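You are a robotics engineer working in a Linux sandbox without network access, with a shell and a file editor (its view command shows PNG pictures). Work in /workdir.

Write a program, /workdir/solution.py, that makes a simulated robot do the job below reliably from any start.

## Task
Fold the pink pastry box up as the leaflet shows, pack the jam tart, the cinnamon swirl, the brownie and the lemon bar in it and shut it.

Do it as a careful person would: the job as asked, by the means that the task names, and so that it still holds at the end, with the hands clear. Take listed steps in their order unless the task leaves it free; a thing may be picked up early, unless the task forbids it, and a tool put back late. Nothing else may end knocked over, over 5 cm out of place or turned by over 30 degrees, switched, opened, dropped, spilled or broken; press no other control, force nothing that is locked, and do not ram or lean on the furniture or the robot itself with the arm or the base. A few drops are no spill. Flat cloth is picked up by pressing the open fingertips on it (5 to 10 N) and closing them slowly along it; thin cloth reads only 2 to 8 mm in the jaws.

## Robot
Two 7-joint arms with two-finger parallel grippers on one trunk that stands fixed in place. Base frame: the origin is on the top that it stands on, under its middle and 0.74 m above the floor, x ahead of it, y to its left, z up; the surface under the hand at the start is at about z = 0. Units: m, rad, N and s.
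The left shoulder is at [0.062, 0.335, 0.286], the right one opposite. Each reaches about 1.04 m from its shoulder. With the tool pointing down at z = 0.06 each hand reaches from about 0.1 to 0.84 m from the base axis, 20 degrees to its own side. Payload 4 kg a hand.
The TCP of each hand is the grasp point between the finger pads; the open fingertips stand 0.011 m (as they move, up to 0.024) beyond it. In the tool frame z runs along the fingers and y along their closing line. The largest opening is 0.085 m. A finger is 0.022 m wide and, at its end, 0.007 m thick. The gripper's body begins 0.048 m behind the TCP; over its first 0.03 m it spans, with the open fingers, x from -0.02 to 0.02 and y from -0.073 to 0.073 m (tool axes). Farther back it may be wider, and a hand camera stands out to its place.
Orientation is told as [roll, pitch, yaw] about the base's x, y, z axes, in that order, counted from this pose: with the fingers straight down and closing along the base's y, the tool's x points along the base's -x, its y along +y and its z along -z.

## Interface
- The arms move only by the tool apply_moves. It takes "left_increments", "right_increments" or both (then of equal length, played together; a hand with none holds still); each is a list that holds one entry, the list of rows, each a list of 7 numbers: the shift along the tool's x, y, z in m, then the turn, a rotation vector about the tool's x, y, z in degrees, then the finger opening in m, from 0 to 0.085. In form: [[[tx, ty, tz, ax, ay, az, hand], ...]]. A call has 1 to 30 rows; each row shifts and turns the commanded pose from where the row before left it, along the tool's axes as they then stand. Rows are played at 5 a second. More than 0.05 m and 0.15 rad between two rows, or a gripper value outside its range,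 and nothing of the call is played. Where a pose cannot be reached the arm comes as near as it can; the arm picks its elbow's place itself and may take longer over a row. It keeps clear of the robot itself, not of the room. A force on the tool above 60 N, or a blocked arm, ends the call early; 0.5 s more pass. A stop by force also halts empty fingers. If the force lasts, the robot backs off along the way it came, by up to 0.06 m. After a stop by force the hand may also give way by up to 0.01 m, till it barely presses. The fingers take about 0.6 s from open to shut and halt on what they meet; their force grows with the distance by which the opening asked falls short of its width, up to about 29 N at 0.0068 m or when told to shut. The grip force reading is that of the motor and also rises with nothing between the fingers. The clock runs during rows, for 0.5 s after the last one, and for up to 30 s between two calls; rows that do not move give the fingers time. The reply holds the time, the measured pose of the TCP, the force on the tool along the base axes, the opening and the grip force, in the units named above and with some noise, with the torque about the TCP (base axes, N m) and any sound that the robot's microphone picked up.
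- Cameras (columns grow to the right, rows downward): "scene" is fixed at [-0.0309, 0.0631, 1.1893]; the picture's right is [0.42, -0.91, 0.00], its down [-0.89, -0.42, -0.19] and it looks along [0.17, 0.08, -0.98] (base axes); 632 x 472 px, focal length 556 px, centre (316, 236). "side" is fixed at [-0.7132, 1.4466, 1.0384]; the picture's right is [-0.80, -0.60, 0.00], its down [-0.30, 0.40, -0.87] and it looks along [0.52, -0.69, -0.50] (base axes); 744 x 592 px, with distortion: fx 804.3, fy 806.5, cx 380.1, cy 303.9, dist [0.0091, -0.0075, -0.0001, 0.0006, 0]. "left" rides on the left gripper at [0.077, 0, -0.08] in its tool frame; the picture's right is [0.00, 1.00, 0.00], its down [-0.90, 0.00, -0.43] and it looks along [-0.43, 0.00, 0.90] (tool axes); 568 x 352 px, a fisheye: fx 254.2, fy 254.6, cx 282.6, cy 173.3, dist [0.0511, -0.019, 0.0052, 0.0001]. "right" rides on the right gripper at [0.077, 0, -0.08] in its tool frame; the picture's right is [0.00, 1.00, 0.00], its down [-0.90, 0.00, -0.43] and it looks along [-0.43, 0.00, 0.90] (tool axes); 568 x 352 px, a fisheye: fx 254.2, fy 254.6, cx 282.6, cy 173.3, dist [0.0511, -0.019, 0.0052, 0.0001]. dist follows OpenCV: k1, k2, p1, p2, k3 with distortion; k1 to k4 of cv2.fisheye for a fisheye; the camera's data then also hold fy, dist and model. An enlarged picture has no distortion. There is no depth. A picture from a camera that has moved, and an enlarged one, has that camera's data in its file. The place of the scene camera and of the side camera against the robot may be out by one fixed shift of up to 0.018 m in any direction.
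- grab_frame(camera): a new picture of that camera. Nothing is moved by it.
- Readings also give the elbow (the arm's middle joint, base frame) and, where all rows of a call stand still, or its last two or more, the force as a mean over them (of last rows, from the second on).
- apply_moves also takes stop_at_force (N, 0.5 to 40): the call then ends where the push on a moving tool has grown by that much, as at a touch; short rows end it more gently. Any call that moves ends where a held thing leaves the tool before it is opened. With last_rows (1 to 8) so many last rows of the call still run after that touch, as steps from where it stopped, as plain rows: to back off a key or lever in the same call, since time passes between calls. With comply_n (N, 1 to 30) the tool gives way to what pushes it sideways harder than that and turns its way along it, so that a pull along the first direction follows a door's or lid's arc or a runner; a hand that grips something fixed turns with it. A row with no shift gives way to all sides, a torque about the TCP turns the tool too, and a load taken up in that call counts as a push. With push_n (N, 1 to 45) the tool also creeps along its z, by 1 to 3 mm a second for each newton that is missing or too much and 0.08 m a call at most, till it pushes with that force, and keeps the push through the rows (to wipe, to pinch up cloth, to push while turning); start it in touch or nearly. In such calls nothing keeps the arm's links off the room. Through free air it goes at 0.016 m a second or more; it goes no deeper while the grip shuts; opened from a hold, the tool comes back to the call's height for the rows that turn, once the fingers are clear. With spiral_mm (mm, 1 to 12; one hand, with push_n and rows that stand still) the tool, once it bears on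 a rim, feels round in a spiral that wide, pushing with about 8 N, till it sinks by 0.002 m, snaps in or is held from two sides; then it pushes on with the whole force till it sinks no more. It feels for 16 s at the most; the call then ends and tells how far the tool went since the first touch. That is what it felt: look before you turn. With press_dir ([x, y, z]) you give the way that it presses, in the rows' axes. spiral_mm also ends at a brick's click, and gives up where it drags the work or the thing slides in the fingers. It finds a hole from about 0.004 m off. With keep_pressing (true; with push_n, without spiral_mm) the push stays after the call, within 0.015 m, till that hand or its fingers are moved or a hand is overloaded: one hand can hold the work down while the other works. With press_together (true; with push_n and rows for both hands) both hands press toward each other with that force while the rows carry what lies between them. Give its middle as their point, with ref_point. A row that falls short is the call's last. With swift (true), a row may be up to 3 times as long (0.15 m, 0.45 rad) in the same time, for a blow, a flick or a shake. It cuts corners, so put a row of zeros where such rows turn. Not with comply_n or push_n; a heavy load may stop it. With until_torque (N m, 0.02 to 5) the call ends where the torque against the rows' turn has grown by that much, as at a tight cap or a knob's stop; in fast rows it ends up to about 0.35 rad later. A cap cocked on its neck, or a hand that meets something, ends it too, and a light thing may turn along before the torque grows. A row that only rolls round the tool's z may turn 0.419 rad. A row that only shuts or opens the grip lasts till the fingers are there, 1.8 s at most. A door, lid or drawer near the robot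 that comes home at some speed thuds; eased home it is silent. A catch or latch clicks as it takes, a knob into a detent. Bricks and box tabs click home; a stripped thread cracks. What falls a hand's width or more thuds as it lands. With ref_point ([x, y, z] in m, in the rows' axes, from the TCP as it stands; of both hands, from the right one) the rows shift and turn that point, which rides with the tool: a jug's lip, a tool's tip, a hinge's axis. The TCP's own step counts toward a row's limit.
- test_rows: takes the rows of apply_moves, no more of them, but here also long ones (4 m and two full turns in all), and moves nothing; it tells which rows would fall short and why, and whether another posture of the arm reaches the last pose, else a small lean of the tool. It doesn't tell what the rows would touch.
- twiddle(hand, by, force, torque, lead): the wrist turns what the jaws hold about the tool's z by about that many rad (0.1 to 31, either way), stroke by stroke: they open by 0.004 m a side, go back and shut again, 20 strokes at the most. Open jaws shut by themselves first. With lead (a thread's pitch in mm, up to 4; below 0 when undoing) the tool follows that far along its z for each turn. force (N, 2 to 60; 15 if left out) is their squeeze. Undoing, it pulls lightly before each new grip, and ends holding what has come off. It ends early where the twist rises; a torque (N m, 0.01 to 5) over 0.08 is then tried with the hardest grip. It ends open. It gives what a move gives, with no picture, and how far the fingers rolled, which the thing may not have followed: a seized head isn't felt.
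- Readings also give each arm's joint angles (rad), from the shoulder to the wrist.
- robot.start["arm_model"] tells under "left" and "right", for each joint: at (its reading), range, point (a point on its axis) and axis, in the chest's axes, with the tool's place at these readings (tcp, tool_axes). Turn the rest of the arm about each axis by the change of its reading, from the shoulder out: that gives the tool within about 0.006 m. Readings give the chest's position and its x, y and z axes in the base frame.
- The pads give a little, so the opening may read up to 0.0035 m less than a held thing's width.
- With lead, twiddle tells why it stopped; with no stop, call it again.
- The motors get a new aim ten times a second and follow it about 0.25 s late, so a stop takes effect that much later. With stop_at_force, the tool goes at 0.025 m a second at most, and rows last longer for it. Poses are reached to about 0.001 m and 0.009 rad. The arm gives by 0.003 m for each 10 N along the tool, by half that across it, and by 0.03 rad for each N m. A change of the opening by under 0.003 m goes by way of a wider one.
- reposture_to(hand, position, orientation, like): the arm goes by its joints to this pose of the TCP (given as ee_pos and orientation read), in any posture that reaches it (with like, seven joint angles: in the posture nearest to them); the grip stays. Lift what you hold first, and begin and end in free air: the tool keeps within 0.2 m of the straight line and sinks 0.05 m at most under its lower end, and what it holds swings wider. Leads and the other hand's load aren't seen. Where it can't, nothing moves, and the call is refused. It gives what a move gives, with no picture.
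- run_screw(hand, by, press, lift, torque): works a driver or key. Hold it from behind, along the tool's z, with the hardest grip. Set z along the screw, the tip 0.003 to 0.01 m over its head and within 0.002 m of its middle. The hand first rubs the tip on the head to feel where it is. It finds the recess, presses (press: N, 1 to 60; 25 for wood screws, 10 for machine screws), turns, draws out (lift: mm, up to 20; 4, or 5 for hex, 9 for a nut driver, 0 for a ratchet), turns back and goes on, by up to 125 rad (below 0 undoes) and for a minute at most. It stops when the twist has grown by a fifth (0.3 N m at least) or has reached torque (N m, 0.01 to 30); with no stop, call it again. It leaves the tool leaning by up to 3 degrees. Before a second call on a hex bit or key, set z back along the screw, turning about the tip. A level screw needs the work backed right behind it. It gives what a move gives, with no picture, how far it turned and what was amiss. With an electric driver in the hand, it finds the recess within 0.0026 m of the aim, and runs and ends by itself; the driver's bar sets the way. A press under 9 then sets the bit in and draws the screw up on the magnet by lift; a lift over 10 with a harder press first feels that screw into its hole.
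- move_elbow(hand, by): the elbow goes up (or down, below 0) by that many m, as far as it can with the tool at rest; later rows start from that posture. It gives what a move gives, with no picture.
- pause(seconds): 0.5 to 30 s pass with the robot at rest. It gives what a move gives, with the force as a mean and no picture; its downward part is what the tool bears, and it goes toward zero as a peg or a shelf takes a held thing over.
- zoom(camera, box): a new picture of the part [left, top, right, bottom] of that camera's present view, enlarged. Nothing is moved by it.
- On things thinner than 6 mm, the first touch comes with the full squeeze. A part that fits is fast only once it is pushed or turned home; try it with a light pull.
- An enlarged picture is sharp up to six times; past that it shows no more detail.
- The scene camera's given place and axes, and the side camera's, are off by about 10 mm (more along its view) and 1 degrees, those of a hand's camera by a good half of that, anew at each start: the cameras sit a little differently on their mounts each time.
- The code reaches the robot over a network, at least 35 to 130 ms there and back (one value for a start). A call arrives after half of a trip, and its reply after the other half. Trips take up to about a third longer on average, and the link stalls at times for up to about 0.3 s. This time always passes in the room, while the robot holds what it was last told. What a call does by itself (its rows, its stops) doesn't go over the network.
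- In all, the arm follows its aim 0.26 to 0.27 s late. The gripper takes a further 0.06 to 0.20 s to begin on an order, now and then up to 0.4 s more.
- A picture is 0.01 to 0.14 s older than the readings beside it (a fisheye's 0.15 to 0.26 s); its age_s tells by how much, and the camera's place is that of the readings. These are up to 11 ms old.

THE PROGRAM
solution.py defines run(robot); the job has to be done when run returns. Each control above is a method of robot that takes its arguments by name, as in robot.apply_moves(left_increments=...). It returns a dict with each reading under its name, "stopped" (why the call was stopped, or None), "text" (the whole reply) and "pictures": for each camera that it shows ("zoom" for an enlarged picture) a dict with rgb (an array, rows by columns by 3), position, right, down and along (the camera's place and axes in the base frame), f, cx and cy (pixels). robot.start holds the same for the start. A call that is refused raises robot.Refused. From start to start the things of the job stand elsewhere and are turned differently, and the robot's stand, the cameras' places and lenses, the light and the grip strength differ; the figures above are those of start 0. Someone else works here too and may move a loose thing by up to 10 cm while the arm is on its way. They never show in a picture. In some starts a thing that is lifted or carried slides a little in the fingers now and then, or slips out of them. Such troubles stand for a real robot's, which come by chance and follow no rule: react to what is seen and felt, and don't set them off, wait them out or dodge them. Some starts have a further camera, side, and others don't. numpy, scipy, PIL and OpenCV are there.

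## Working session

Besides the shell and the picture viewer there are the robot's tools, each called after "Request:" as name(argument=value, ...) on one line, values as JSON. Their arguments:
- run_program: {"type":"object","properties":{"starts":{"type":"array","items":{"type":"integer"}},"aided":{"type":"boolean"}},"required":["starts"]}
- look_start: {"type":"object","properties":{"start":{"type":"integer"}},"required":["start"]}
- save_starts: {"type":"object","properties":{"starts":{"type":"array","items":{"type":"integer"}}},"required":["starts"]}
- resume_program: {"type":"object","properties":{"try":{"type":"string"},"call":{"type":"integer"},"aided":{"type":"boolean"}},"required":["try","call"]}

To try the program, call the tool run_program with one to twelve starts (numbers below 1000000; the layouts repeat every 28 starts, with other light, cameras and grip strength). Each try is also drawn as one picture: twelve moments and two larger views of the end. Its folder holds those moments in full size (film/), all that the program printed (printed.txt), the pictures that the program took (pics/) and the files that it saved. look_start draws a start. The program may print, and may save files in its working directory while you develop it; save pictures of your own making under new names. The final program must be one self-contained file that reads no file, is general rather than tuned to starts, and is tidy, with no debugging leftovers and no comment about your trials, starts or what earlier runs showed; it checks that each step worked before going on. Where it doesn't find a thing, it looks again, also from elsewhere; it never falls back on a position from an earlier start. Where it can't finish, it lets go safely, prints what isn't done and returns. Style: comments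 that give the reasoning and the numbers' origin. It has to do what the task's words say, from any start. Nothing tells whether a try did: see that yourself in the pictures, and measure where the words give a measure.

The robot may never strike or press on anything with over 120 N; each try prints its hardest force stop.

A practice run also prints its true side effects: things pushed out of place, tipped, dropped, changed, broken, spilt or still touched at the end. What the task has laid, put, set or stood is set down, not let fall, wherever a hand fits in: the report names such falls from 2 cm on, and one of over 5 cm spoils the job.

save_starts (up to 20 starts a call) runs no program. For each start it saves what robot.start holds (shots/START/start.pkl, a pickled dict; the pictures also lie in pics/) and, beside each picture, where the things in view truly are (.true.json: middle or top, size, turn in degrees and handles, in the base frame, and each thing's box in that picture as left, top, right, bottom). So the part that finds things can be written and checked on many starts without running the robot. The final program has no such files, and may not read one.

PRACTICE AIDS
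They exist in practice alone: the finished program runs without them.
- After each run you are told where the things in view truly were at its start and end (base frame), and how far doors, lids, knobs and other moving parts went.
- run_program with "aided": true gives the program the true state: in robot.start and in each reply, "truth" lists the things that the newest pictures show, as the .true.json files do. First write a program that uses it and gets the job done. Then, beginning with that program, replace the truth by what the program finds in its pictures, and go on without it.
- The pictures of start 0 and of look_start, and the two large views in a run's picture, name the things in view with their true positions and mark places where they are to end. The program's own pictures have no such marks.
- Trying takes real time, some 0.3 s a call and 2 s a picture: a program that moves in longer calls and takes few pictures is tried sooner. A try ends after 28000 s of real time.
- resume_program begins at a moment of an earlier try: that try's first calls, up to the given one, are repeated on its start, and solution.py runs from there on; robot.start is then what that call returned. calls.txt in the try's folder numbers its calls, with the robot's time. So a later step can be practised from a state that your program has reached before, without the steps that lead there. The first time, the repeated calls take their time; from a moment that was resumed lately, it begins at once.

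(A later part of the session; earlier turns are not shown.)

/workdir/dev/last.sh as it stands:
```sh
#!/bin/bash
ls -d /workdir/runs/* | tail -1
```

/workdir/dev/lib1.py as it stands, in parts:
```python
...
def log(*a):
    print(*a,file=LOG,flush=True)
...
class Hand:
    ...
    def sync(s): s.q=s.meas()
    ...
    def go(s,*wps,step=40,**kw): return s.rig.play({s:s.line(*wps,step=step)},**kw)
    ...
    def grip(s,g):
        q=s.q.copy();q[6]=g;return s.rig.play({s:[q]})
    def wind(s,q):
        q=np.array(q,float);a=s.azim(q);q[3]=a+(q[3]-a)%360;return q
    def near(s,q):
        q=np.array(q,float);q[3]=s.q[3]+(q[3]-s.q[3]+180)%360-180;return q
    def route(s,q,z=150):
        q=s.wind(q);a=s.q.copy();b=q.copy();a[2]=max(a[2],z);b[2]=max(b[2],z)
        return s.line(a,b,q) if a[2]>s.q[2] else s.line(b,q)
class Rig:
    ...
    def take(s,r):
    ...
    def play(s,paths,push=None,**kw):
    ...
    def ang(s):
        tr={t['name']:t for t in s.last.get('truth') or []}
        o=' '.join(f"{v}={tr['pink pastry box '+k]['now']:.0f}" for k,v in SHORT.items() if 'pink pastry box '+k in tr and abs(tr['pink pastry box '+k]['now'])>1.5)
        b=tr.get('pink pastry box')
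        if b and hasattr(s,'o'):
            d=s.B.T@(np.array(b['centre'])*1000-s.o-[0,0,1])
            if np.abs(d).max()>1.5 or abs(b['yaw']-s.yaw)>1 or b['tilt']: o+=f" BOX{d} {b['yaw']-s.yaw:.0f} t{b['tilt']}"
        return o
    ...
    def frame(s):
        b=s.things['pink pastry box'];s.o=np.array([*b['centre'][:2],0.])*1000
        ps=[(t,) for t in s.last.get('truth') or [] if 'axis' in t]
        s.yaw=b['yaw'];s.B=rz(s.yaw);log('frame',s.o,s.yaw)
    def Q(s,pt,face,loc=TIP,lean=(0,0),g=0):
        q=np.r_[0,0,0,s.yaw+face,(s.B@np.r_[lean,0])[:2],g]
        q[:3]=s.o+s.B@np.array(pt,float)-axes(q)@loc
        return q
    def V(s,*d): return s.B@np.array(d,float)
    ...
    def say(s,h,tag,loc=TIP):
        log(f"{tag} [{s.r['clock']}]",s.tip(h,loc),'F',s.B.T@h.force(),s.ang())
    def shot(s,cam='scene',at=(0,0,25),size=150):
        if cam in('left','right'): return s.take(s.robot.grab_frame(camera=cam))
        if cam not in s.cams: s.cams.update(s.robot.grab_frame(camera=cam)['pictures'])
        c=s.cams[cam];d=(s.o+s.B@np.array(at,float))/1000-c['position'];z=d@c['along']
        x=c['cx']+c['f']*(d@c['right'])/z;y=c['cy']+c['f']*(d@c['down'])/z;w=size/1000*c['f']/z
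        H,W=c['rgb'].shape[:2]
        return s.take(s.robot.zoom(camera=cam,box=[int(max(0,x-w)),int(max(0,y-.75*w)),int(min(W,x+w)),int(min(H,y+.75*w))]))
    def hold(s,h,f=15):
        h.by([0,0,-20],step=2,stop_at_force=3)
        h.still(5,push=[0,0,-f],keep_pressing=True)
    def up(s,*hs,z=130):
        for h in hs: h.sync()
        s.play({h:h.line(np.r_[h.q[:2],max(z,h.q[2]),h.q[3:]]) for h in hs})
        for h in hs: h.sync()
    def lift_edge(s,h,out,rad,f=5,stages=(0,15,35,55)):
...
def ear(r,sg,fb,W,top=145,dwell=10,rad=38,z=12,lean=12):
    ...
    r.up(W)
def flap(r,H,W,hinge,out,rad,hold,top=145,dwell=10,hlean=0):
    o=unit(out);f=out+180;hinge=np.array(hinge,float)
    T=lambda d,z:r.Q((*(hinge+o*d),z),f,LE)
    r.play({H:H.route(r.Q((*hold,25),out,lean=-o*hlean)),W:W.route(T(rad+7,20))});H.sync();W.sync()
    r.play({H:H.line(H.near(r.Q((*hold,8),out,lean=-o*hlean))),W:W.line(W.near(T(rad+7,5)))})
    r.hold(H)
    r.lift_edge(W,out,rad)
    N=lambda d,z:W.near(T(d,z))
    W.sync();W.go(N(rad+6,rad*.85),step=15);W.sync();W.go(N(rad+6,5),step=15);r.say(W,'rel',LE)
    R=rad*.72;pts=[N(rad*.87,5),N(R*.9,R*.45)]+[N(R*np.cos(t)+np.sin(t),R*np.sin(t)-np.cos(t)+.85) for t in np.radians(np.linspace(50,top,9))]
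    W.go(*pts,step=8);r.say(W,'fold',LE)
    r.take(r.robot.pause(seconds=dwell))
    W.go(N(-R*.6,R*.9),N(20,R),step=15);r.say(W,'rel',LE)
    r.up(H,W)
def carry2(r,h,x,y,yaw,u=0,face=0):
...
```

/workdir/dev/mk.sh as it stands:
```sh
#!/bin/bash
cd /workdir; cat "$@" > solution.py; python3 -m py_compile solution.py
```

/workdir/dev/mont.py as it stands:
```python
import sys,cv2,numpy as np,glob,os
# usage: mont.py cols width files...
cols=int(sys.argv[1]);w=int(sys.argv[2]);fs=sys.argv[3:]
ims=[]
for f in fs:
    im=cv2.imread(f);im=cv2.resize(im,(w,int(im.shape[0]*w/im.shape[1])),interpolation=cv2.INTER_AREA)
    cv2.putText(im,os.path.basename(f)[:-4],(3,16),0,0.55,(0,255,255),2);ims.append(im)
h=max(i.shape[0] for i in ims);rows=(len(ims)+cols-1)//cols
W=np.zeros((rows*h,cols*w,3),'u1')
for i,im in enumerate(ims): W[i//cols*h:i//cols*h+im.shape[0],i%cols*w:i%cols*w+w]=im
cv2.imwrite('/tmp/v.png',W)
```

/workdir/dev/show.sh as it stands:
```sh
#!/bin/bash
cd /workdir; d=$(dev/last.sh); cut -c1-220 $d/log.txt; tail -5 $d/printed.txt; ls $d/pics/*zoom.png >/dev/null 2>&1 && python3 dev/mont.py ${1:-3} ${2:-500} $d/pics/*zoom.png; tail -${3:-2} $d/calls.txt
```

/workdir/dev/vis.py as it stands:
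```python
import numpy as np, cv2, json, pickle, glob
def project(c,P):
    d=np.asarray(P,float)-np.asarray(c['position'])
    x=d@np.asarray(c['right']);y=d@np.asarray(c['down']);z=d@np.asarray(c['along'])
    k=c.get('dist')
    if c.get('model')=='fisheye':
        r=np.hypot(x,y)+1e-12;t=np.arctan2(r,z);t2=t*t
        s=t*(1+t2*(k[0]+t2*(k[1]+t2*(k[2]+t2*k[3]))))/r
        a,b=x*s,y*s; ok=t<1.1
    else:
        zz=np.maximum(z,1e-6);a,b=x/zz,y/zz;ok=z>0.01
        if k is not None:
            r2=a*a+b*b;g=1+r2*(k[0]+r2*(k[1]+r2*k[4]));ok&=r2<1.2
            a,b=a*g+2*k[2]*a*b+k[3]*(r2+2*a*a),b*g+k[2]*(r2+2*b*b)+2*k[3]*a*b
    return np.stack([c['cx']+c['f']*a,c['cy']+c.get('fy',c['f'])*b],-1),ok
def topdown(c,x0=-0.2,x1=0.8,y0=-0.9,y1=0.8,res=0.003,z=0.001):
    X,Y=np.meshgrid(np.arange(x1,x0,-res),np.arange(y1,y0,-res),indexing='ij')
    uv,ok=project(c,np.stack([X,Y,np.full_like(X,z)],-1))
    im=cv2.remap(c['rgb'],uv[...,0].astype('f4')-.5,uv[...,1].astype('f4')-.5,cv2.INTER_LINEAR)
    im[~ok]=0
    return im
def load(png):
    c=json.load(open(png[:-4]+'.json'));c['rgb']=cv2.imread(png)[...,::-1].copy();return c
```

Request:
run_program(starts=[4], aided=true)

```text
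start 4: the program ran to its end; ended at 31 s after 15 calls; force stops 0; side effects: none; picture: runs/021_start4/film.png
truly, at the start (base frame, m): pink pastry box middle [0.197, 0.054, 0.001], turned -91.0 degrees; jam tart middle [0.215, -0.234, 0.017], turned -68.0 degrees; pink pastry box inside top [0.198, 0.054, 0.002], turned -91.0 degrees; cinnamon swirl middle [0.25, -0.31, 0.017], turned -28.0 degrees; brownie middle [0.302, -0.2, 0.017], turned -60.0 degrees; lemon bar middle [0.336, -0.276, 0.017], turned -148.0 degrees; pink pastry box right lid wing middle [0.384, -0.047, 0.001], turned to 0.0 degrees (shut 90.0, open 0.0); pink pastry box right back ear middle [0.289, -0.055, 0.001], turned to 0.0 degrees (shut 90.0, open 0.0); pink pastry box lid middle [0.382, 0.051, 0.001], turned to 0.0 degrees (shut 90.0, open 0.0); pink pastry box back wall middle [0.291, 0.053, 0.001], turned to -0.0 degrees (shut 90.0, open 0.0); pink pastry box lid flap middle [0.468, 0.05, 0.001], turned to 0.0 degrees (shut 90.0, open 0.0); pink pastry box right side middle [0.196, -0.054, 0.001], turned to -0.0 degrees (shut 90.0, open 0.0); pink pastry box left lid wing middle [0.386, 0.15, 0.001], turned to 0.0 degrees (shut 90.0, open 0.0); serving slate middle [0.275, -0.254, 0.004], turned -68.0 degrees; pink pastry box left back ear middle [0.292, 0.16, 0.001], turned to 0.0 degrees (shut 90.0, open 0.0); pink pastry box right front ear middle [0.102, -0.053, 0.001], turned to -0.0 degrees (shut 90.0, open 0.0)
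truly, at the end (base frame, m): pink pastry box middle [0.197, 0.054, 0.001], turned -91.0 degrees; jam tart middle [0.215, -0.234, 0.017], turned -68.0 degrees; pink pastry box inside top [0.198, 0.054, 0.002], turned -91.0 degrees; cinnamon swirl middle [0.25, -0.31, 0.017], turned -28.0 degrees; brownie middle [0.302, -0.2, 0.017], turned -60.0 degrees; lemon bar middle [0.336, -0.276, 0.017], turned -148.0 degrees; pink pastry box right back ear middle [0.289, -0.055, 0.001], turned to 0.0 degrees (shut 90.0, open 0.0); serving slate middle [0.275, -0.254, 0.004], turned -68.0 degrees; pink pastry box right lid wing middle [0.384, -0.047, 0.001], turned to 0.0 degrees (shut 90.0, open 0.0); pink pastry box right side middle [0.196, -0.054, 0.001], turned to -0.0 degrees (shut 90.0, open 0.0); pink pastry box back wall middle [0.291, 0.053, 0.001], turned to -0.0 degrees (shut 90.0, open 0.0); pink pastry box lid middle [0.382, 0.051, 0.001], turned to 0.0 degrees (shut 90.0, open 0.0); pink pastry box lid flap middle [0.468, 0.05, 0.001], turned to 0.0 degrees (shut 90.0, open 0.0); pink pastry box right front ear middle [0.102, -0.053, 0.001], turned to -0.0 degrees (shut 90.0, open 0.0); pastry box leaflet middle [0.499, 0.483, 0.133], turned -88.0 degrees; pink pastry box left lid wing middle [0.386, 0.15, 0.001], turned to 0.0 degrees (shut 90.0, open 0.0)
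truly, parts that move: pink pastry box right lid wing turns from 90 (shut) to 0 (open) degrees: 0 at the start, 0 to 0 on the way, 0 at the end; pink pastry box right back ear turns from 90 (shut) to 0 (open) degrees: 0 at the start, 0 to 0 on the way, 0 at the end; pink pastry box lid turns from 90 (shut) to 0 (open) degrees: 0 at the start, 0 to 0 on the way, 0 at the end; pink pastry box back wall turns from 90 (shut) to 0 (open) degrees: -0 at the start, -0 to -0 on the way, -0 at the end; pink pastry box lid flap turns from 90 (shut) to 0 (open) degrees: 0 at the start, 0 to 0 on the way, 0 at the end; pink pastry box right side turns from 90 (shut) to 0 (open) degrees: -0 at the start, -0 to -0 on the way, -0 at the end; pink pastry box left lid wing turns from 90 (shut) to 0 (open) degrees: 0 at the start, 0 to 0 on the way, 0 at the end; pink pastry box left back ear turns from 90 (shut) to 0 (open) degrees: 0 at the start, 0 to 0 on the way, 0 at the end
```

```bash
/workdir/dev/show.sh 2 700 2
```

```text
frame [197.  54.   0.] -91.0
14 30.5 s apply_moves
15 30.5 s zoom
```

View /tmp/v.png

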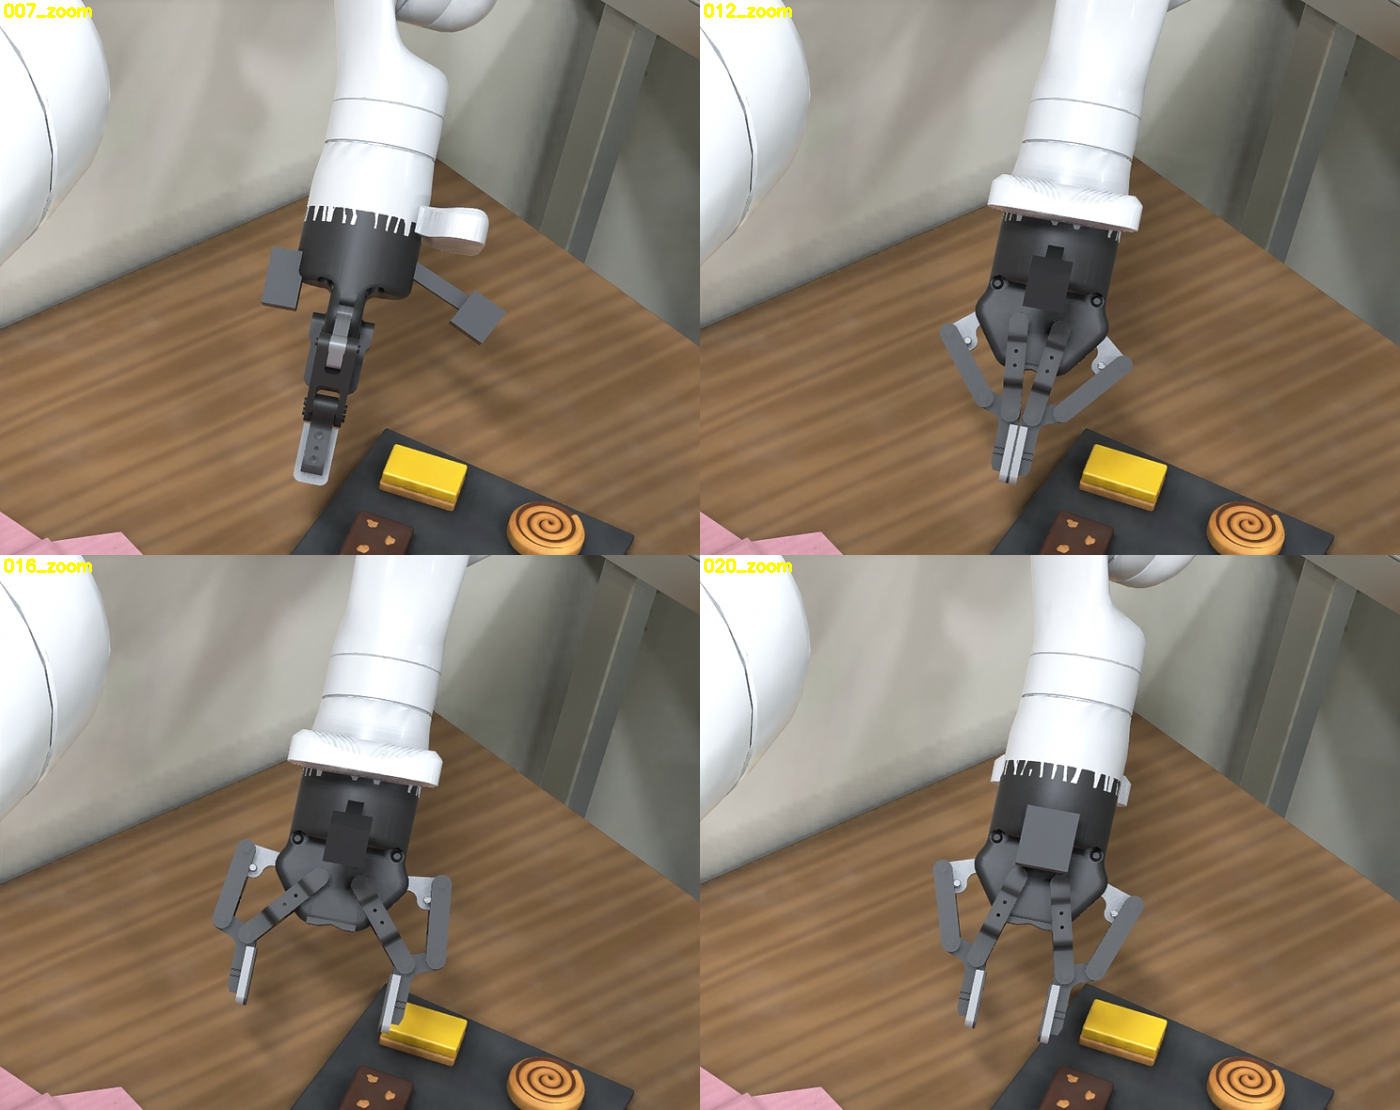

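```bash
cd /workdir && cat > /tmp/g.py <<'EOF'
import sys;sys.path.insert(0,'dev')
from vis import *
from scipy.spatial.transform import Rotation as Rot
R0=np.diag([-1.,1,-1])
def rot(v): return Rot.from_rotvec(np.radians(v)).as_matrix()
def axes(q): return rot([-q[5],q[4],0])@rot([0,0,q[3]])@R0
P=json.load(open('runs/021_start4/poses.json'));fs=sorted(glob.glob('runs/021_start4/pics/*zoom.png'));ims=[]
for q,f,ax in zip(P,fs,(0,1,1,1)):
    c=load(f);R=axes(q);A,Z=np.meshgrid(np.arange(-110,110,.5),np.arange(-300,50,.5))
    W=np.array(q[:3])+A[...,None]*R[:,ax]+Z[...,None]*R[:,2]
    uv,ok=project(c,W/1000);im=cv2.remap(c['rgb'],uv[...,0].astype('f4')-.5,uv[...,1].astype('f4')-.5,cv2.INTER_LINEAR)[...,::-1].copy()
    im=np.clip(255*(im/255.)**.6,0,255).astype('u1')
    for a in range(-100,101,20): im[::4,int((a+110)*2)]=(0,0,255) if a else (0,255,0);cv2.putText(im,str(a),(int((a+110)*2)-12,695),0,.35,(255,255,0),1)
    for z in range(-280,41,20): im[int((z+300)*2),::4]=(0,0,255) if z else (0,255,0);cv2.putText(im,str(z),(0,int((z+300)*2)),0,.4,(255,255,0),1)
    ims.append(im)
cv2.imwrite('/tmp/v.png',np.hstack(ims))
EOF
python3 /tmp/g.py
```

```text
(no output)
```

View /tmp/v.png

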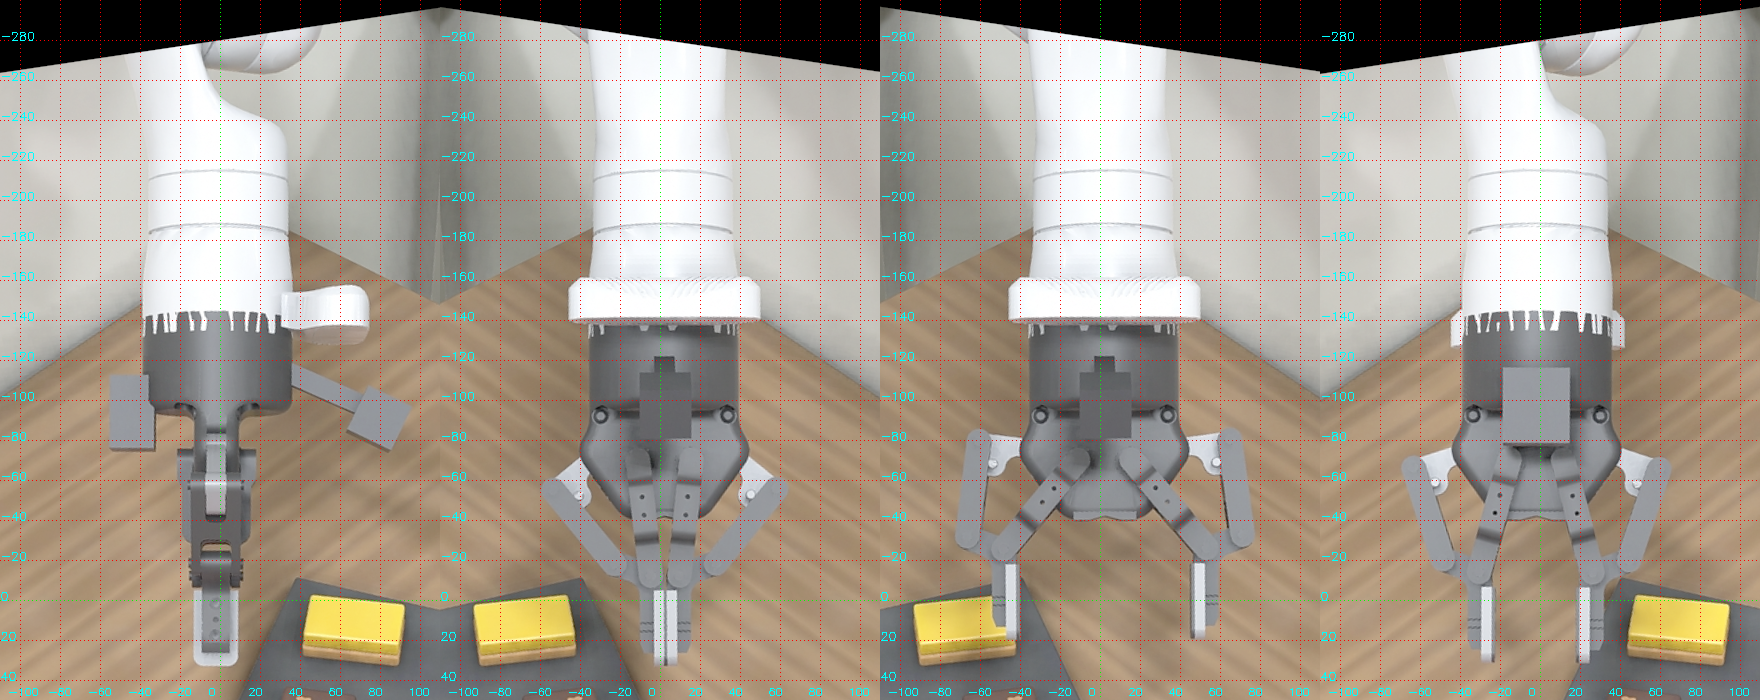

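```bash
cd /workdir
python3 - <<'EOF'
s=open('dev/lib1.py').read()
s=s.replace("r.play({H:H.route(r.Q((*hold,25),out,lean=-o*hlean)),W:W.route(T(rad+7,20))});H.sync();W.sync()",
"park(r,W);r.play({H:H.route(r.Q((*hold,25),out,lean=-o*hlean))});r.play({W:W.route(T(rad+7,20))});H.sync();W.sync()")
s+='''
def park(r,h):
    r.play({h:h.route(np.r_[330,-300 if h is r.R else 300,330,90 if h is r.R else -90,0,0,0],z=200)})
'''
open('dev/lib1.py','w').write(s)
EOF
cat > dev/e9.py <<'EOF'
def run(robot):
    r=Rig(robot);r.frame();L,R=r.L,r.R
    log(r.ang(),L.q,R.q)
    r.up(L);park(r,L)
    r.play({R:R.route(r.Q((35,-38,8),90))});r.hold(R)
    r.play({L:L.route(r.Q((-130,100,110),0))})
    ear(r,-1,1,L,148,10,z=25,lean=0);r.up(R);park(r,R)
    flap(r,L,R,(77.6,200),0,45.4,(-55,200),150);park(r,L)
    flap(r,R,L,(-77.6,200),180,45.4,(52,150),150);park(r,R)
    flap(r,R,L,(0,248),90,46,(0,135),165,hlean=14)
    park(r,L);park(r,R)
    r.shot('side',(0,100,25),220);r.shot('scene',(0,100,25),220);r.say(R,'end')
EOF
dev/mk.sh dev/lib1.py dev/e9.py; tail -14 runs/020_start4/calls.txt
```

```text
139 353.7 s apply_moves
140 354.9 s apply_moves
141 357.1 s apply_moves
142 359.2 s apply_moves
143 361.4 s apply_moves
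144 371.9 s pause
145 375.1 s apply_moves
146 376.3 s apply_moves
147 377.4 s apply_moves
148 382.0 s apply_moves
149 382.7 s apply_moves
150 384.3 s apply_moves
151 388.0 s apply_moves
152 389.8 s apply_moves
```

Request:
resume_program(try="020_start4", call=147, aided=true)

```text
start 4: the program ran to its end; ended at 574 s after 81 calls; force stops 0; side effects: none; picture: runs/022_start4/film.png
truly, at the start (base frame, m): pink pastry box middle [0.197, 0.054, 0.001], turned -91.0 degrees; jam tart middle [0.215, -0.234, 0.017], turned -68.0 degrees; pink pastry box inside top [0.198, 0.054, 0.002], turned -91.0 degrees; cinnamon swirl middle [0.25, -0.31, 0.017], turned -28.0 degrees; brownie middle [0.302, -0.2, 0.017], turned -60.0 degrees; lemon bar middle [0.336, -0.276, 0.017], turned -148.0 degrees; pink pastry box right lid wing middle [0.384, -0.047, 0.001], turned to 0.0 degrees (shut 90.0, open 0.0); pink pastry box right back ear middle [0.289, -0.055, 0.001], turned to 0.0 degrees (shut 90.0, open 0.0); pink pastry box lid middle [0.382, 0.051, 0.001], turned to 0.0 degrees (shut 90.0, open 0.0); pink pastry box back wall middle [0.291, 0.053, 0.001], turned to -0.0 degrees (shut 90.0, open 0.0); pink pastry box lid flap middle [0.468, 0.05, 0.001], turned to 0.0 degrees (shut 90.0, open 0.0); pink pastry box right side middle [0.196, -0.054, 0.001], turned to -0.0 degrees (shut 90.0, open 0.0); pink pastry box left lid wing middle [0.386, 0.15, 0.001], turned to 0.0 degrees (shut 90.0, open 0.0); serving slate middle [0.275, -0.254, 0.004], turned -68.0 degrees; pink pastry box left back ear middle [0.292, 0.16, 0.001], turned to 0.0 degrees (shut 90.0, open 0.0); pink pastry box right front ear middle [0.102, -0.053, 0.001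], turned to -0.0 degrees (shut 90.0, open 0.0)
truly, at the end (base frame, m): pink pastry box middle [0.239, 0.072, 0.001], turned -95.0 degrees; jam tart middle [0.215, -0.234, 0.017], turned -68.0 degrees; pink pastry box inside top [0.241, 0.072, 0.002], turned -95.0 degrees; cinnamon swirl middle [0.25, -0.31, 0.017], turned -28.0 degrees; brownie middle [0.302, -0.2, 0.017], turned -60.0 degrees; lemon bar middle [0.336, -0.276, 0.017], turned -148.0 degrees; serving slate middle [0.275, -0.254, 0.004], turned -68.0 degrees; pink pastry box left side middle [0.247, 0.153, 0.028], turned to 89.1 degrees (shut 90.0, open 0.0); pastry box leaflet middle [0.499, 0.483, 0.133], turned -88.0 degrees; pink pastry box left back ear middle [0.31, 0.119, 0.028], turned to 87.3 degrees (shut 90.0, open 0.0); pink pastry box left lid wing middle [0.434, 0.134, 0.022], turned to 87.6 degrees (shut 90.0, open 0.0); pink pastry box left front ear middle [0.179, 0.13, 0.028], turned to 89.6 degrees (shut 90.0, open 0.0); pink pastry box wall top middle [0.175, 0.078, 0.055], turned to 88.6 degrees (shut 90.0, open 0.0); pink pastry box back wall middle [0.333, 0.064, 0.001], turned to -0.1 degrees (shut 90.0, open 0.0); pink pastry box inner wall middle [0.177, 0.078, 0.029], turned to 90.6 degrees (shut 90.0, open 0.0); pink pastry box front wall middle [0.172, 0.078, 0.028], turned to 89.5 degrees (shut 90.0, open 0.0)
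truly, parts that move: pink pastry box right lid wing turns from 90 (shut) to 0 (open) degrees: 0 at the start, 0 to 146.5 on the way, 86.7 at the end; pink pastry box right back ear turns from 90 (shut) to 0 (open) degrees: 0 at the start, -8.5 to 142.6 on the way, 84.8 at the end; pink pastry box lid turns from 90 (shut) to 0 (open) degrees: 0 at the start, -0.1 to 7.2 on the way, 0.1 at the end; pink pastry box back wall turns from 90 (shut) to 0 (open) degrees: -0 at the start, -0.2 to 0.1 on the way, -0.1 at the end; pink pastry box lid flap turns from 90 (shut) to 0 (open) degrees: 0 at the start, 0 to 163.9 on the way, 98.1 at the end; pink pastry box right side turns from 90 (shut) to 0 (open) degrees: -0 at the start, -0 to 89.7 on the way, 89.5 at the end; pink pastry box left lid wing turns from 90 (shut) to 0 (open) degrees: 0 at the start, 0 to 148.1 on the way, 87.6 at the end; pink pastry box left back ear turns from 90 (shut) to 0 (open) degrees: 0 at the start, -1.1 to 147.2 on the way, 87.3 at the end
```

```bash
/workdir/dev/show.sh 2 600 6 | sed 's/Ls=.. Rs=.. //; s/Lfe=90 //; s/Rfe=90 //; s/F=90 //; s/T=89 //; s/I=91 //'
```

```text
frame [239.  70.   0.] -95.0
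Rbe=85 [218.4 107.4 128.3 -49.8  -0.1   0.1   0. ] [334.9   6.4 129.4 139.8   0.1   0.3   0. ]
ear [404.8] [-48.2  84.4  25.7] F [-0.7  0.5 -0.5] Lbe=62 Rbe=85
ear [407.0] [-44.4  52.6  25.8] F [-0.2  0.5 -0.7] Lbe=110 Rbe=85
ear [409.2] [-59.3  32.3  25.9] F [ 0.3  0.  -0.4] Lbe=147 Rbe=85
dwell [419.7] [-59.4  32.5  25.9] F [0.2 0.2 0.1] Lbe=147 Rbe=85
rel [422.9] [-50.3  87.8  26.2] F [-0.5  0.1 -0.5] Lbe=87 Rbe=85
   TXT right hand out of reach, approached as far as the arm can: row 2 (row 2: the arm would meet the other arm; short by 0.024 m and 0.0 rad)
   TXT right hand out of reach, approached as far as the arm can: row 1 (row 1: the arm would meet the other arm; short by 0.024 m and 0.0 rad)
edge [441.2] [125.3 200.4   0.1] F [-0.7 -0.5 -0.1] Lbe=87 Rbe=85
  arc [444.6] [123.2 200.6   9.7] F [ 4.5  0.5 -0.8] Lbe=87 Rbe=85 Rw=12
  arc [447.1] [116.8 200.7  25.6] F [5.1 1.1 0.9] Lbe=87 Rbe=85 Rw=33
  arc [449.7] [105.4 200.8  38.2] F [3.7 0.7 2.1] Lbe=87 Rbe=85 Rw=54
rel [451.9] [130.4 199.    4.7] F [ 0.9 -0.4  1. ] Lbe=87 Rbe=85 Rw=22
fold [455.3] [ 49.9 198.7  19.8] F [-0.4  0.6  1.4] Lbe=87 Rbe=85 Rw=146
rel [467.2] [ 98.8 197.9  35. ] F [0.4 0.  0.1] Lbe=87 Rbe=85 Rw=87
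edge [483.8] [-125.   200.     0.1] F [-0.3  0.7  0.4] Lbe=87 Rbe=85 Rw=87
  arc [487.2] [-123.5  199.6   11.5] F [-5.2  0.1 -0.9] Lbe=87 Rbe=85 Lw=14 Rw=87
  arc [489.7] [-116.8  199.8   26.8] F [-5.5  0.1  0.8] Lbe=87 Rbe=85 Lw=35 Rw=87
  arc [492.3] [-105.   200.    38.8] F [-4.6 -0.   3.1] Lbe=87 Rbe=85 Lw=55 Rw=87
rel [494.5] [-129.6  200.7    5.2] F [-0.7 -0.3  0.2] Lbe=87 Rbe=85 Lw=24 Rw=87
fold [497.9] [-49.8 201.1  19.5] F [ 0.1 -1.2  1.5] Lbe=87 Rbe=85 Lw=148 Rw=87 BOX[-1.2  1.9  0. ] 0 t0
rel [509.8] [-98.4 199.8  32.6] F [ 1.  -0.   0.2] Lbe=87 Rbe=85 Lw=88 Rw=87 BOX[-2.2  1.8  0. ] 0 t0
   TXT right hand out of reach, approached as far as the arm can: row 11 (row 11: joint 6, 7 at its end (1 is at the shoulder); short by 0.023 m and 0.017 rad)
   TXT right hand out of reach, approached as far as the arm can: row 1 (row 1: joint 6, 7 at its end (1 is at the shoulder); short by 0.008 m and 0.122 rad)
edge [531.0] [ -1.4 296.4   0.2] F [0.5 1.1 0.6] Lbe=87 Rbe=85 Lw=88 Rw=87 BOX[-2.1  0.8  0. ] 0 t0
  arc [534.4] [ -1.5 295.7  12.7] F [-0.1  6.2 -0.1] Lbe=87 Rbe=85 Lid=4 Lw=88 Rw=87 Fl=2 BOX[-2.1  0.8  0. ] 0 t0
  arc [537.1] [ -2.  293.1  28.7] F [0.2 6.4 0.2] Lbe=87 Rbe=85 Lid=7 Lw=88 Rw=87 Fl=10 BOX[-2.1  0.8  0. ] 0 t0
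  arc [539.9] [ -0.4 270.6  32.2] F [ 0.4  0.2 -1.1] Lbe=87 Rbe=85 Lw=88 Rw=87 Fl=13 BOX[-2.1  0.8  0. ] 0 t0
rel [542.4] [  0.9 301.1   6. ] F [-0.3 -0.7 -0.4] Lbe=87 Rbe=85 Lw=88 Rw=87 Fl=13 BOX[-2.1  0.8  0. ] 0 t0
fold [547.3] [  0.7 217.7  10.6] F [1.3 0.1 0.6] Lbe=87 Rbe=85 Lw=88 Rw=87 Fl=164 BOX[-2.  -0.2  0. ] 0 t0
rel [559.4] [  0.7 268.5  33. ] F [ 0.1  0.3 -0.2] Lbe=87 Rbe=85 Lw=88 Rw=87 Fl=98 BOX[-3.  -0.3  0. ] 0 t0
end [573.8] [362.2 121.6 305.8] F [ 0.4  0.1 -0.1] Ls=89 Lbe=87 Lw=88 BOX[-2.  -0.2  0. ] 0 t0
223 571.6 s apply_moves
224 573.8 s apply_moves
225 573.8 s grab_frame
226 573.9 s zoom
227 573.9 s grab_frame
228 574.0 s zoom
```

View /tmp/v.png

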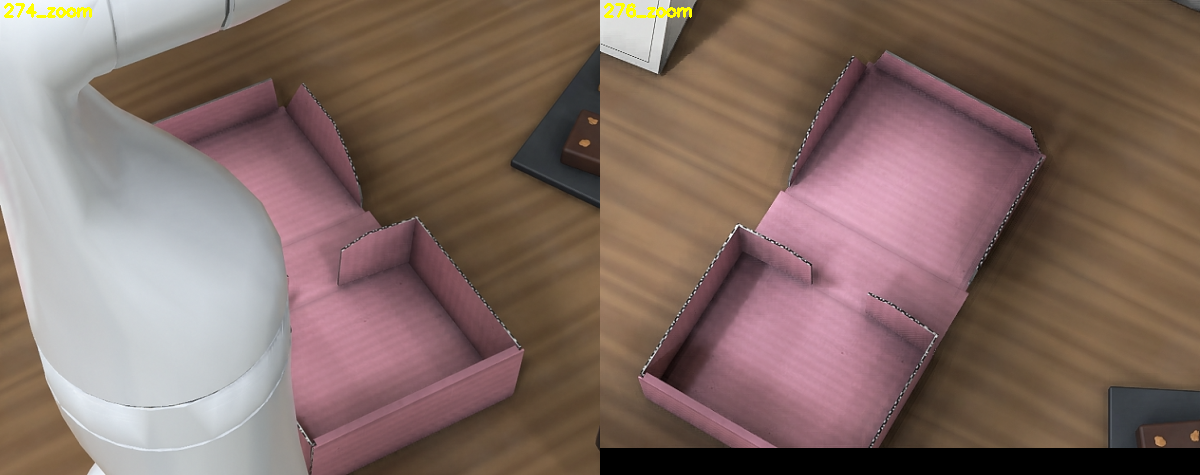

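```bash
cd /workdir && cat > dev/e11.py <<'EOF'
def run(robot):
    r=Rig(robot);r.frame();L,R=r.L,r.R
    log(r.ang(),L.q,R.q)
    H,W=L,R
    r.play({H:H.route(r.Q((-20,-30,25),60))});H.sync();H.go(H.near(r.Q((-20,-30,8),60)));r.hold(H)
    T=lambda v,z,l=0:W.near(r.Q((0,v,z),-90,LE,lean=(0,l)))
    r.play({W:W.route(T(258,25))});W.sync();W.go(T(258,5))
    r.lift_edge(W,90,127,stages=(0,8,20,35));W.sync()
    for p in [(205,85),(180,100),(150,105,5),(120,95,10),(95,65,15),(75,42,15),(68,36,15)]:
        W.go(T(*p),step=8);r.say(W,f'{p}',LE)
    r.take(robot.pause(seconds=8));r.shot('side',(0,50,70),200)
    W.go(T(100,60,15),T(150,70,15),T(200,80,10),T(240,90),step=15);r.say(W,'rel',LE)
    r.up(H,W,z=200);park(r,L)
    r.shot('side',(0,50,70),200);r.shot('scene',(0,50,70),200);r.say(R,'end')
EOF
dev/mk.sh dev/lib1.py dev/e11.py; sed -i 's/^cd \/workdir; d=/cd \/workdir; rm -f \/tmp\/v.png; d=/; s/cut -c1-220 $d\/log.txt/cut -c1-220 $d\/log.txt | sed "s\/Ls=8[89] \/\/; s\/Rs=\\(89\\|90\\) \/\/; s\/Lfe=90 \/\/; s\/Rfe=90 \/\/; s\/F=90 T=89 I=91 \/\/"/' dev/show.sh; cat dev/show.sh
```

```text
#!/bin/bash
cd /workdir; rm -f /tmp/v.png; d=$(dev/last.sh); cut -c1-220 $d/log.txt | sed "s/Ls=8[89] //; s/Rs=\(89\|90\) //; s/Lfe=90 //; s/Rfe=90 //; s/F=90 T=89 I=91 //"; tail -5 $d/printed.txt; ls $d/pics/*zoom.png >/dev/null 2>&1 && python3 dev/mont.py ${1:-3} ${2:-500} $d/pics/*zoom.png; tail -${3:-2} $d/calls.txt
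```

Request:
resume_program(try="022_start4", call=224, aided=true)

```text
start 4: the program ran to its end; ended at 640 s after 30 calls; force stops 0; side effects: none; picture: runs/023_start4/film.png
truly, at the start (base frame, m): pink pastry box middle [0.197, 0.054, 0.001], turned -91.0 degrees; jam tart middle [0.215, -0.234, 0.017], turned -68.0 degrees; pink pastry box inside top [0.198, 0.054, 0.002], turned -91.0 degrees; cinnamon swirl middle [0.25, -0.31, 0.017], turned -28.0 degrees; brownie middle [0.302, -0.2, 0.017], turned -60.0 degrees; lemon bar middle [0.336, -0.276, 0.017], turned -148.0 degrees; pink pastry box right lid wing middle [0.384, -0.047, 0.001], turned to 0.0 degrees (shut 90.0, open 0.0); pink pastry box right back ear middle [0.289, -0.055, 0.001], turned to 0.0 degrees (shut 90.0, open 0.0); pink pastry box lid middle [0.382, 0.051, 0.001], turned to 0.0 degrees (shut 90.0, open 0.0); pink pastry box back wall middle [0.291, 0.053, 0.001], turned to -0.0 degrees (shut 90.0, open 0.0); pink pastry box lid flap middle [0.468, 0.05, 0.001], turned to 0.0 degrees (shut 90.0, open 0.0); pink pastry box right side middle [0.196, -0.054, 0.001], turned to -0.0 degrees (shut 90.0, open 0.0); pink pastry box left lid wing middle [0.386, 0.15, 0.001], turned to 0.0 degrees (shut 90.0, open 0.0); serving slate middle [0.275, -0.254, 0.004], turned -68.0 degrees; pink pastry box left back ear middle [0.292, 0.16, 0.001], turned to 0.0 degrees (shut 90.0, open 0.0); pink pastry box right front ear middle [0.102, -0.053, 0.001], turned to -0.0 degrees (shut 90.0, open 0.0)
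truly, at the end (base frame, m): pink pastry box middle [0.205, 0.075, 0.001], turned -97.0 degrees; jam tart middle [0.215, -0.234, 0.017], turned -68.0 degrees; pink pastry box inside top [0.206, 0.075, 0.002], turned -97.0 degrees; cinnamon swirl middle [0.25, -0.31, 0.017], turned -28.0 degrees; brownie middle [0.302, -0.2, 0.017], turned -60.0 degrees; lemon bar middle [0.336, -0.276, 0.017], turned -148.0 degrees; pink pastry box lid flap middle [0.382, 0.052, 0.112], turned to 101.7 degrees (shut 90.0, open 0.0); pink pastry box lid middle [0.364, 0.055, 0.051], turned to 52.4 degrees (shut 90.0, open 0.0); pink pastry box left lid wing middle [0.36, 0.135, 0.067], turned to 86.5 degrees (shut 90.0, open 0.0); pink pastry box right lid wing middle [0.339, -0.022, 0.067], turned to 86.9 degrees (shut 90.0, open 0.0); pink pastry box back wall middle [0.299, 0.063, 0.001], turned to 0.0 degrees (shut 90.0, open 0.0); pink pastry box left back ear middle [0.277, 0.119, 0.028], turned to 87.6 degrees (shut 90.0, open 0.0); pink pastry box right back ear middle [0.265, 0.015, 0.028], turned to 84.9 degrees (shut 90.0, open 0.0); pink pastry box left side middle [0.216, 0.156, 0.028], turned to 89.1 degrees (shut 90.0, open 0.0); pink pastry box right side middle [0.195, -0.005, 0.028], turned to 89.5 degrees (shut 90.0, open 0.0); pastry box leaflet middle [0.499, 0.483, 0.133], turned -88.0 degrees
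truly, parts that move: pink pastry box right lid wing turns from 90 (shut) to 0 (open) degrees: 0 at the start, 0 to 146.9 on the way, 86.9 at the end; pink pastry box right back ear turns from 90 (shut) to 0 (open) degrees: 0 at the start, 0 to 84.9 on the way, 84.9 at the end; pink pastry box lid turns from 90 (shut) to 0 (open) degrees: 0 at the start, 0 to 99.1 on the way, 52.4 at the end; pink pastry box back wall turns from 90 (shut) to 0 (open) degrees: -0 at the start, -0.1 to 7 on the way, 0 at the end; pink pastry box lid flap turns from 90 (shut) to 0 (open) degrees: 0 at the start, 0 to 169.3 on the way, 101.7 at the end; pink pastry box right side turns from 90 (shut) to 0 (open) degrees: -0 at the start, -0 to 89.7 on the way, 89.5 at the end; pink pastry box left lid wing turns from 90 (shut) to 0 (open) degrees: 0 at the start, 0 to 147.8 on the way, 86.5 at the end; pink pastry box left back ear turns from 90 (shut) to 0 (open) degrees: 0 at the start, -1 to 147.6 on the way, 87.6 at the end
```

```bash
/workdir/dev/show.sh 3 500 6
```

```text
frame [240.  71.   0.] -95.0
Lbe=88 Lw=87 [329.6 301.5 327.3 270.4   0.3   0.2   0. ] [ 327.4 -301.5  332.1   89.9   -0.6    0.     0. ]
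edge [594.2] [  1.7 248.8   0.5] F [-0.4 -0.2  0.7] Lbe=88 Rw=87 Fl=101
  arc [598.3] [  1.9 246.9  17.8] F [-0.6  5.   0. ] Lbe=88 Lid=6 Rw=87 Fl=101
  arc [602.2] [  1.6 241.4  43.9] F [0.3 4.  0.1] Lbe=88 Lid=13 Rw=87 Fl=101
  arc [607.0] [  1.6 224.1  73.5] F [0.9 3.9 2.4] Lbe=88 Lid=35 Rw=87 Fl=101
(205, 85) [608.2] [  1.5 209.9  89.8] F [3.6 9.6 8.5] Lbe=88 Lid=45 Rw=87 Fl=101
(180, 100) [609.5] [  1.1 185.1 109.1] F [ 4.4 10.8 16.5] Lbe=88 Lid=60 Rw=87 Fl=101
(150, 105, 5) [610.9] [ -0.6 145.7 105. ] F [-0.1  0.2 -0.3] Lbe=88 Lid=67 Lw=87 Rw=87 Fl=101
(120, 95, 10) [612.3] [ -0.2 117.2  95.6] F [0.2 0.5 0. ] Lbe=88 Lid=83 Lw=87 Rw=87 Fl=101
(95, 65, 15) [613.8] [ -0.8 105.5  74. ] F [ 0.1 19.1 14.7] B=7 Lid=93 Lw=87 Rw=87 Fl=101 BOX[ 0.3 -4.   0. ] 0 t0
(75, 42, 15) [615.2] [-0.1 79.9 46.4] F [ 2.2 10.9  8.8] Lbe=96 Lid=99 Lw=87 Fl=102 BOX[ -1.  -34.2   0. ] -2 t0
(68, 36, 15) [616.2] [-0.6 78.8 44. ] F [ 2.8 18.6 14. ] Lbe=97 Lid=99 Lw=87 Fl=102 BOX[ -1.9 -35.3   0. ] -2 t0
rel [628.3] [ -1.2 237.1  88.2] F [-0.9  0.2 -1. ] Lbe=88 Rbe=85 Fl=102 BOX[ -0.9 -35.2   0. ] -2 t0
end [639.3] [ -1.4 247.9 176.1] F [ 0.8  0.5 -0.4] Lbe=88 Rbe=85 Lid=52 Lw=86 Rw=87 Fl=102 BOX[ -0.9 -35.2   0. ] -2 t0
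249 629.9 s apply_moves
250 636.6 s apply_moves
251 639.3 s apply_moves
252 639.4 s zoom
253 639.4 s grab_frame
254 639.7 s zoom
```

View /tmp/v.png

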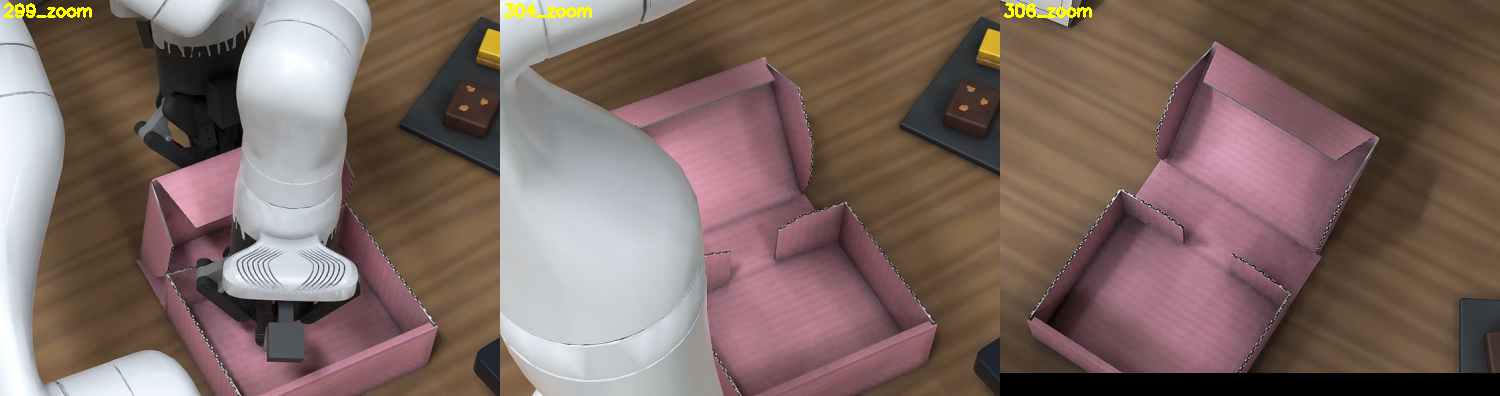

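```bash
cd /workdir && sed -n 148,170p runs/022_start4/calls.txt && python3 - <<'EOF'
s=open('dev/lib1.py').read()
s=s.replace("def flap(r,H,W,hinge,out,rad,hold,top=145,dwell=10,hlean=0):","def flap(r,H,W,hinge,out,rad,hold,top=145,dwell=10,hlean=0,hold2=None,lift=True):")
s=s.replace("    r.lift_edge(W,out,rad)\n    N=lambda d,z:W.near(T(d,z))\n    W.sync();W.go(N(rad+6,rad*.85),step=15);W.sync();W.go(N(rad+6,5),step=15);r.say(W,'rel',LE)\n",
"""    N=lambda d,z:W.near(T(d,z))
    if lift:
        r.lift_edge(W,out,rad)
        W.sync();W.go(N(rad+6,rad*.85),step=15);W.sync();W.go(N(rad+6,5),step=15);r.say(W,'rel',LE)
    if hold2 is not None:
        r.up(H,z=45);H.go(H.near(r.Q((*hold2,8),out,lean=-o*hlean)));r.hold(H)
""")
open('dev/lib1.py','w').write(s)
EOF
cat > dev/e12.py <<'EOF'
def run(robot):
    r=Rig(robot);r.frame();L,R=r.L,r.R
    log(r.ang(),L.q,R.q)
    r.up(L,R);R.go(R.q+[0,-150,50,0,0,0,0]);park(r,R);park(r,L)
    H,W=L,R
    r.play({H:H.route(r.Q((-25,165,25),50))});H.sync();H.go(H.near(r.Q((-25,165,8),50)));r.hold(H)
    T=lambda v,z:W.near(r.Q((20,v,z),-90,LE))
    r.play({W:W.route(T(301,20))});W.sync();W.go(T(301,5));r.lift_edge(W,90,46)
    W.sync();W.go(T(300,39),step=15);W.sync();W.go(T(300,5),step=15);r.say(W,'rel',LE)
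    W.go(T(288,5),T(275,15),T(250,22),step=8);r.say(W,'up',LE);r.take(robot.pause(seconds=3));W.go(T(295,22));r.say(W,'rel',LE);r.up(W,H)
    r.play({H:H.route(r.Q((-20,-32,25),70))});H.sync();H.go(H.near(r.Q((-20,-32,8),70)));r.hold(H)
    G=lambda v,z,g:W.wind(r.Q((0,v,z),180,(0,0,0),g=g))
    W.go(G(260,110,60));W.sync();W.go(G(260,24,60));W.go(G(256,30,40),G(249,42,12),step=3);W.go(G(248.5,44,0));W.grip(0);r.say(W,'pinch',(0,0,0));log(r.r['right_gripper_width'])
    o=r.V(0,1,0);z=np.array([0,0,1.]);rad=181
    def arc(a,b,f):
        A=np.radians(np.linspace(a,b,7))
        pts=[W.q+np.r_[rad*(o*(np.cos(t)-np.cos(A[0]))+z*(np.sin(t)-np.sin(A[0]))),0,0,0,0] for t in A[1:]];m=A.mean()
        r.play({W:pts},push=f*(o*np.cos(m)+z*np.sin(m)));r.say(W,'  arc',(0,0,0))
    for a in range(0,90,15): arc(a,a+15,3)
    r.take(robot.pause(seconds=3));r.shot('side',(0,50,70),200)
    for a in range(90,0,-15): arc(a,a-15,3)
    W.sync();W.grip(40);r.say(W,'open',(0,0,0));r.up(W);r.say(W,'up');r.up(H);r.say(W,'up');park(r,R);park(r,L)
    r.shot('side',(0,50,70),200);r.shot('scene',(0,50,70),200);r.say(R,'end')
EOF
dev/mk.sh dev/lib1.py dev/e12.py
```

```text
148 378.0 s apply_moves
149 384.5 s apply_moves
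150 387.7 s apply_moves
151 394.3 s apply_moves
152 395.0 s apply_moves
153 396.7 s apply_moves
154 398.3 s apply_moves
155 400.2 s apply_moves
156 401.4 s apply_moves
157 402.7 s apply_moves
158 404.8 s apply_moves
159 407.0 s apply_moves
160 409.2 s apply_moves
161 419.7 s pause
162 422.9 s apply_moves
163 423.8 s apply_moves
164 425.0 s apply_moves
165 426.0 s apply_moves
166 426.8 s apply_moves
167 430.6 s apply_moves
168 434.2 s apply_moves
169 435.0 s apply_moves
170 436.5 s apply_moves
```

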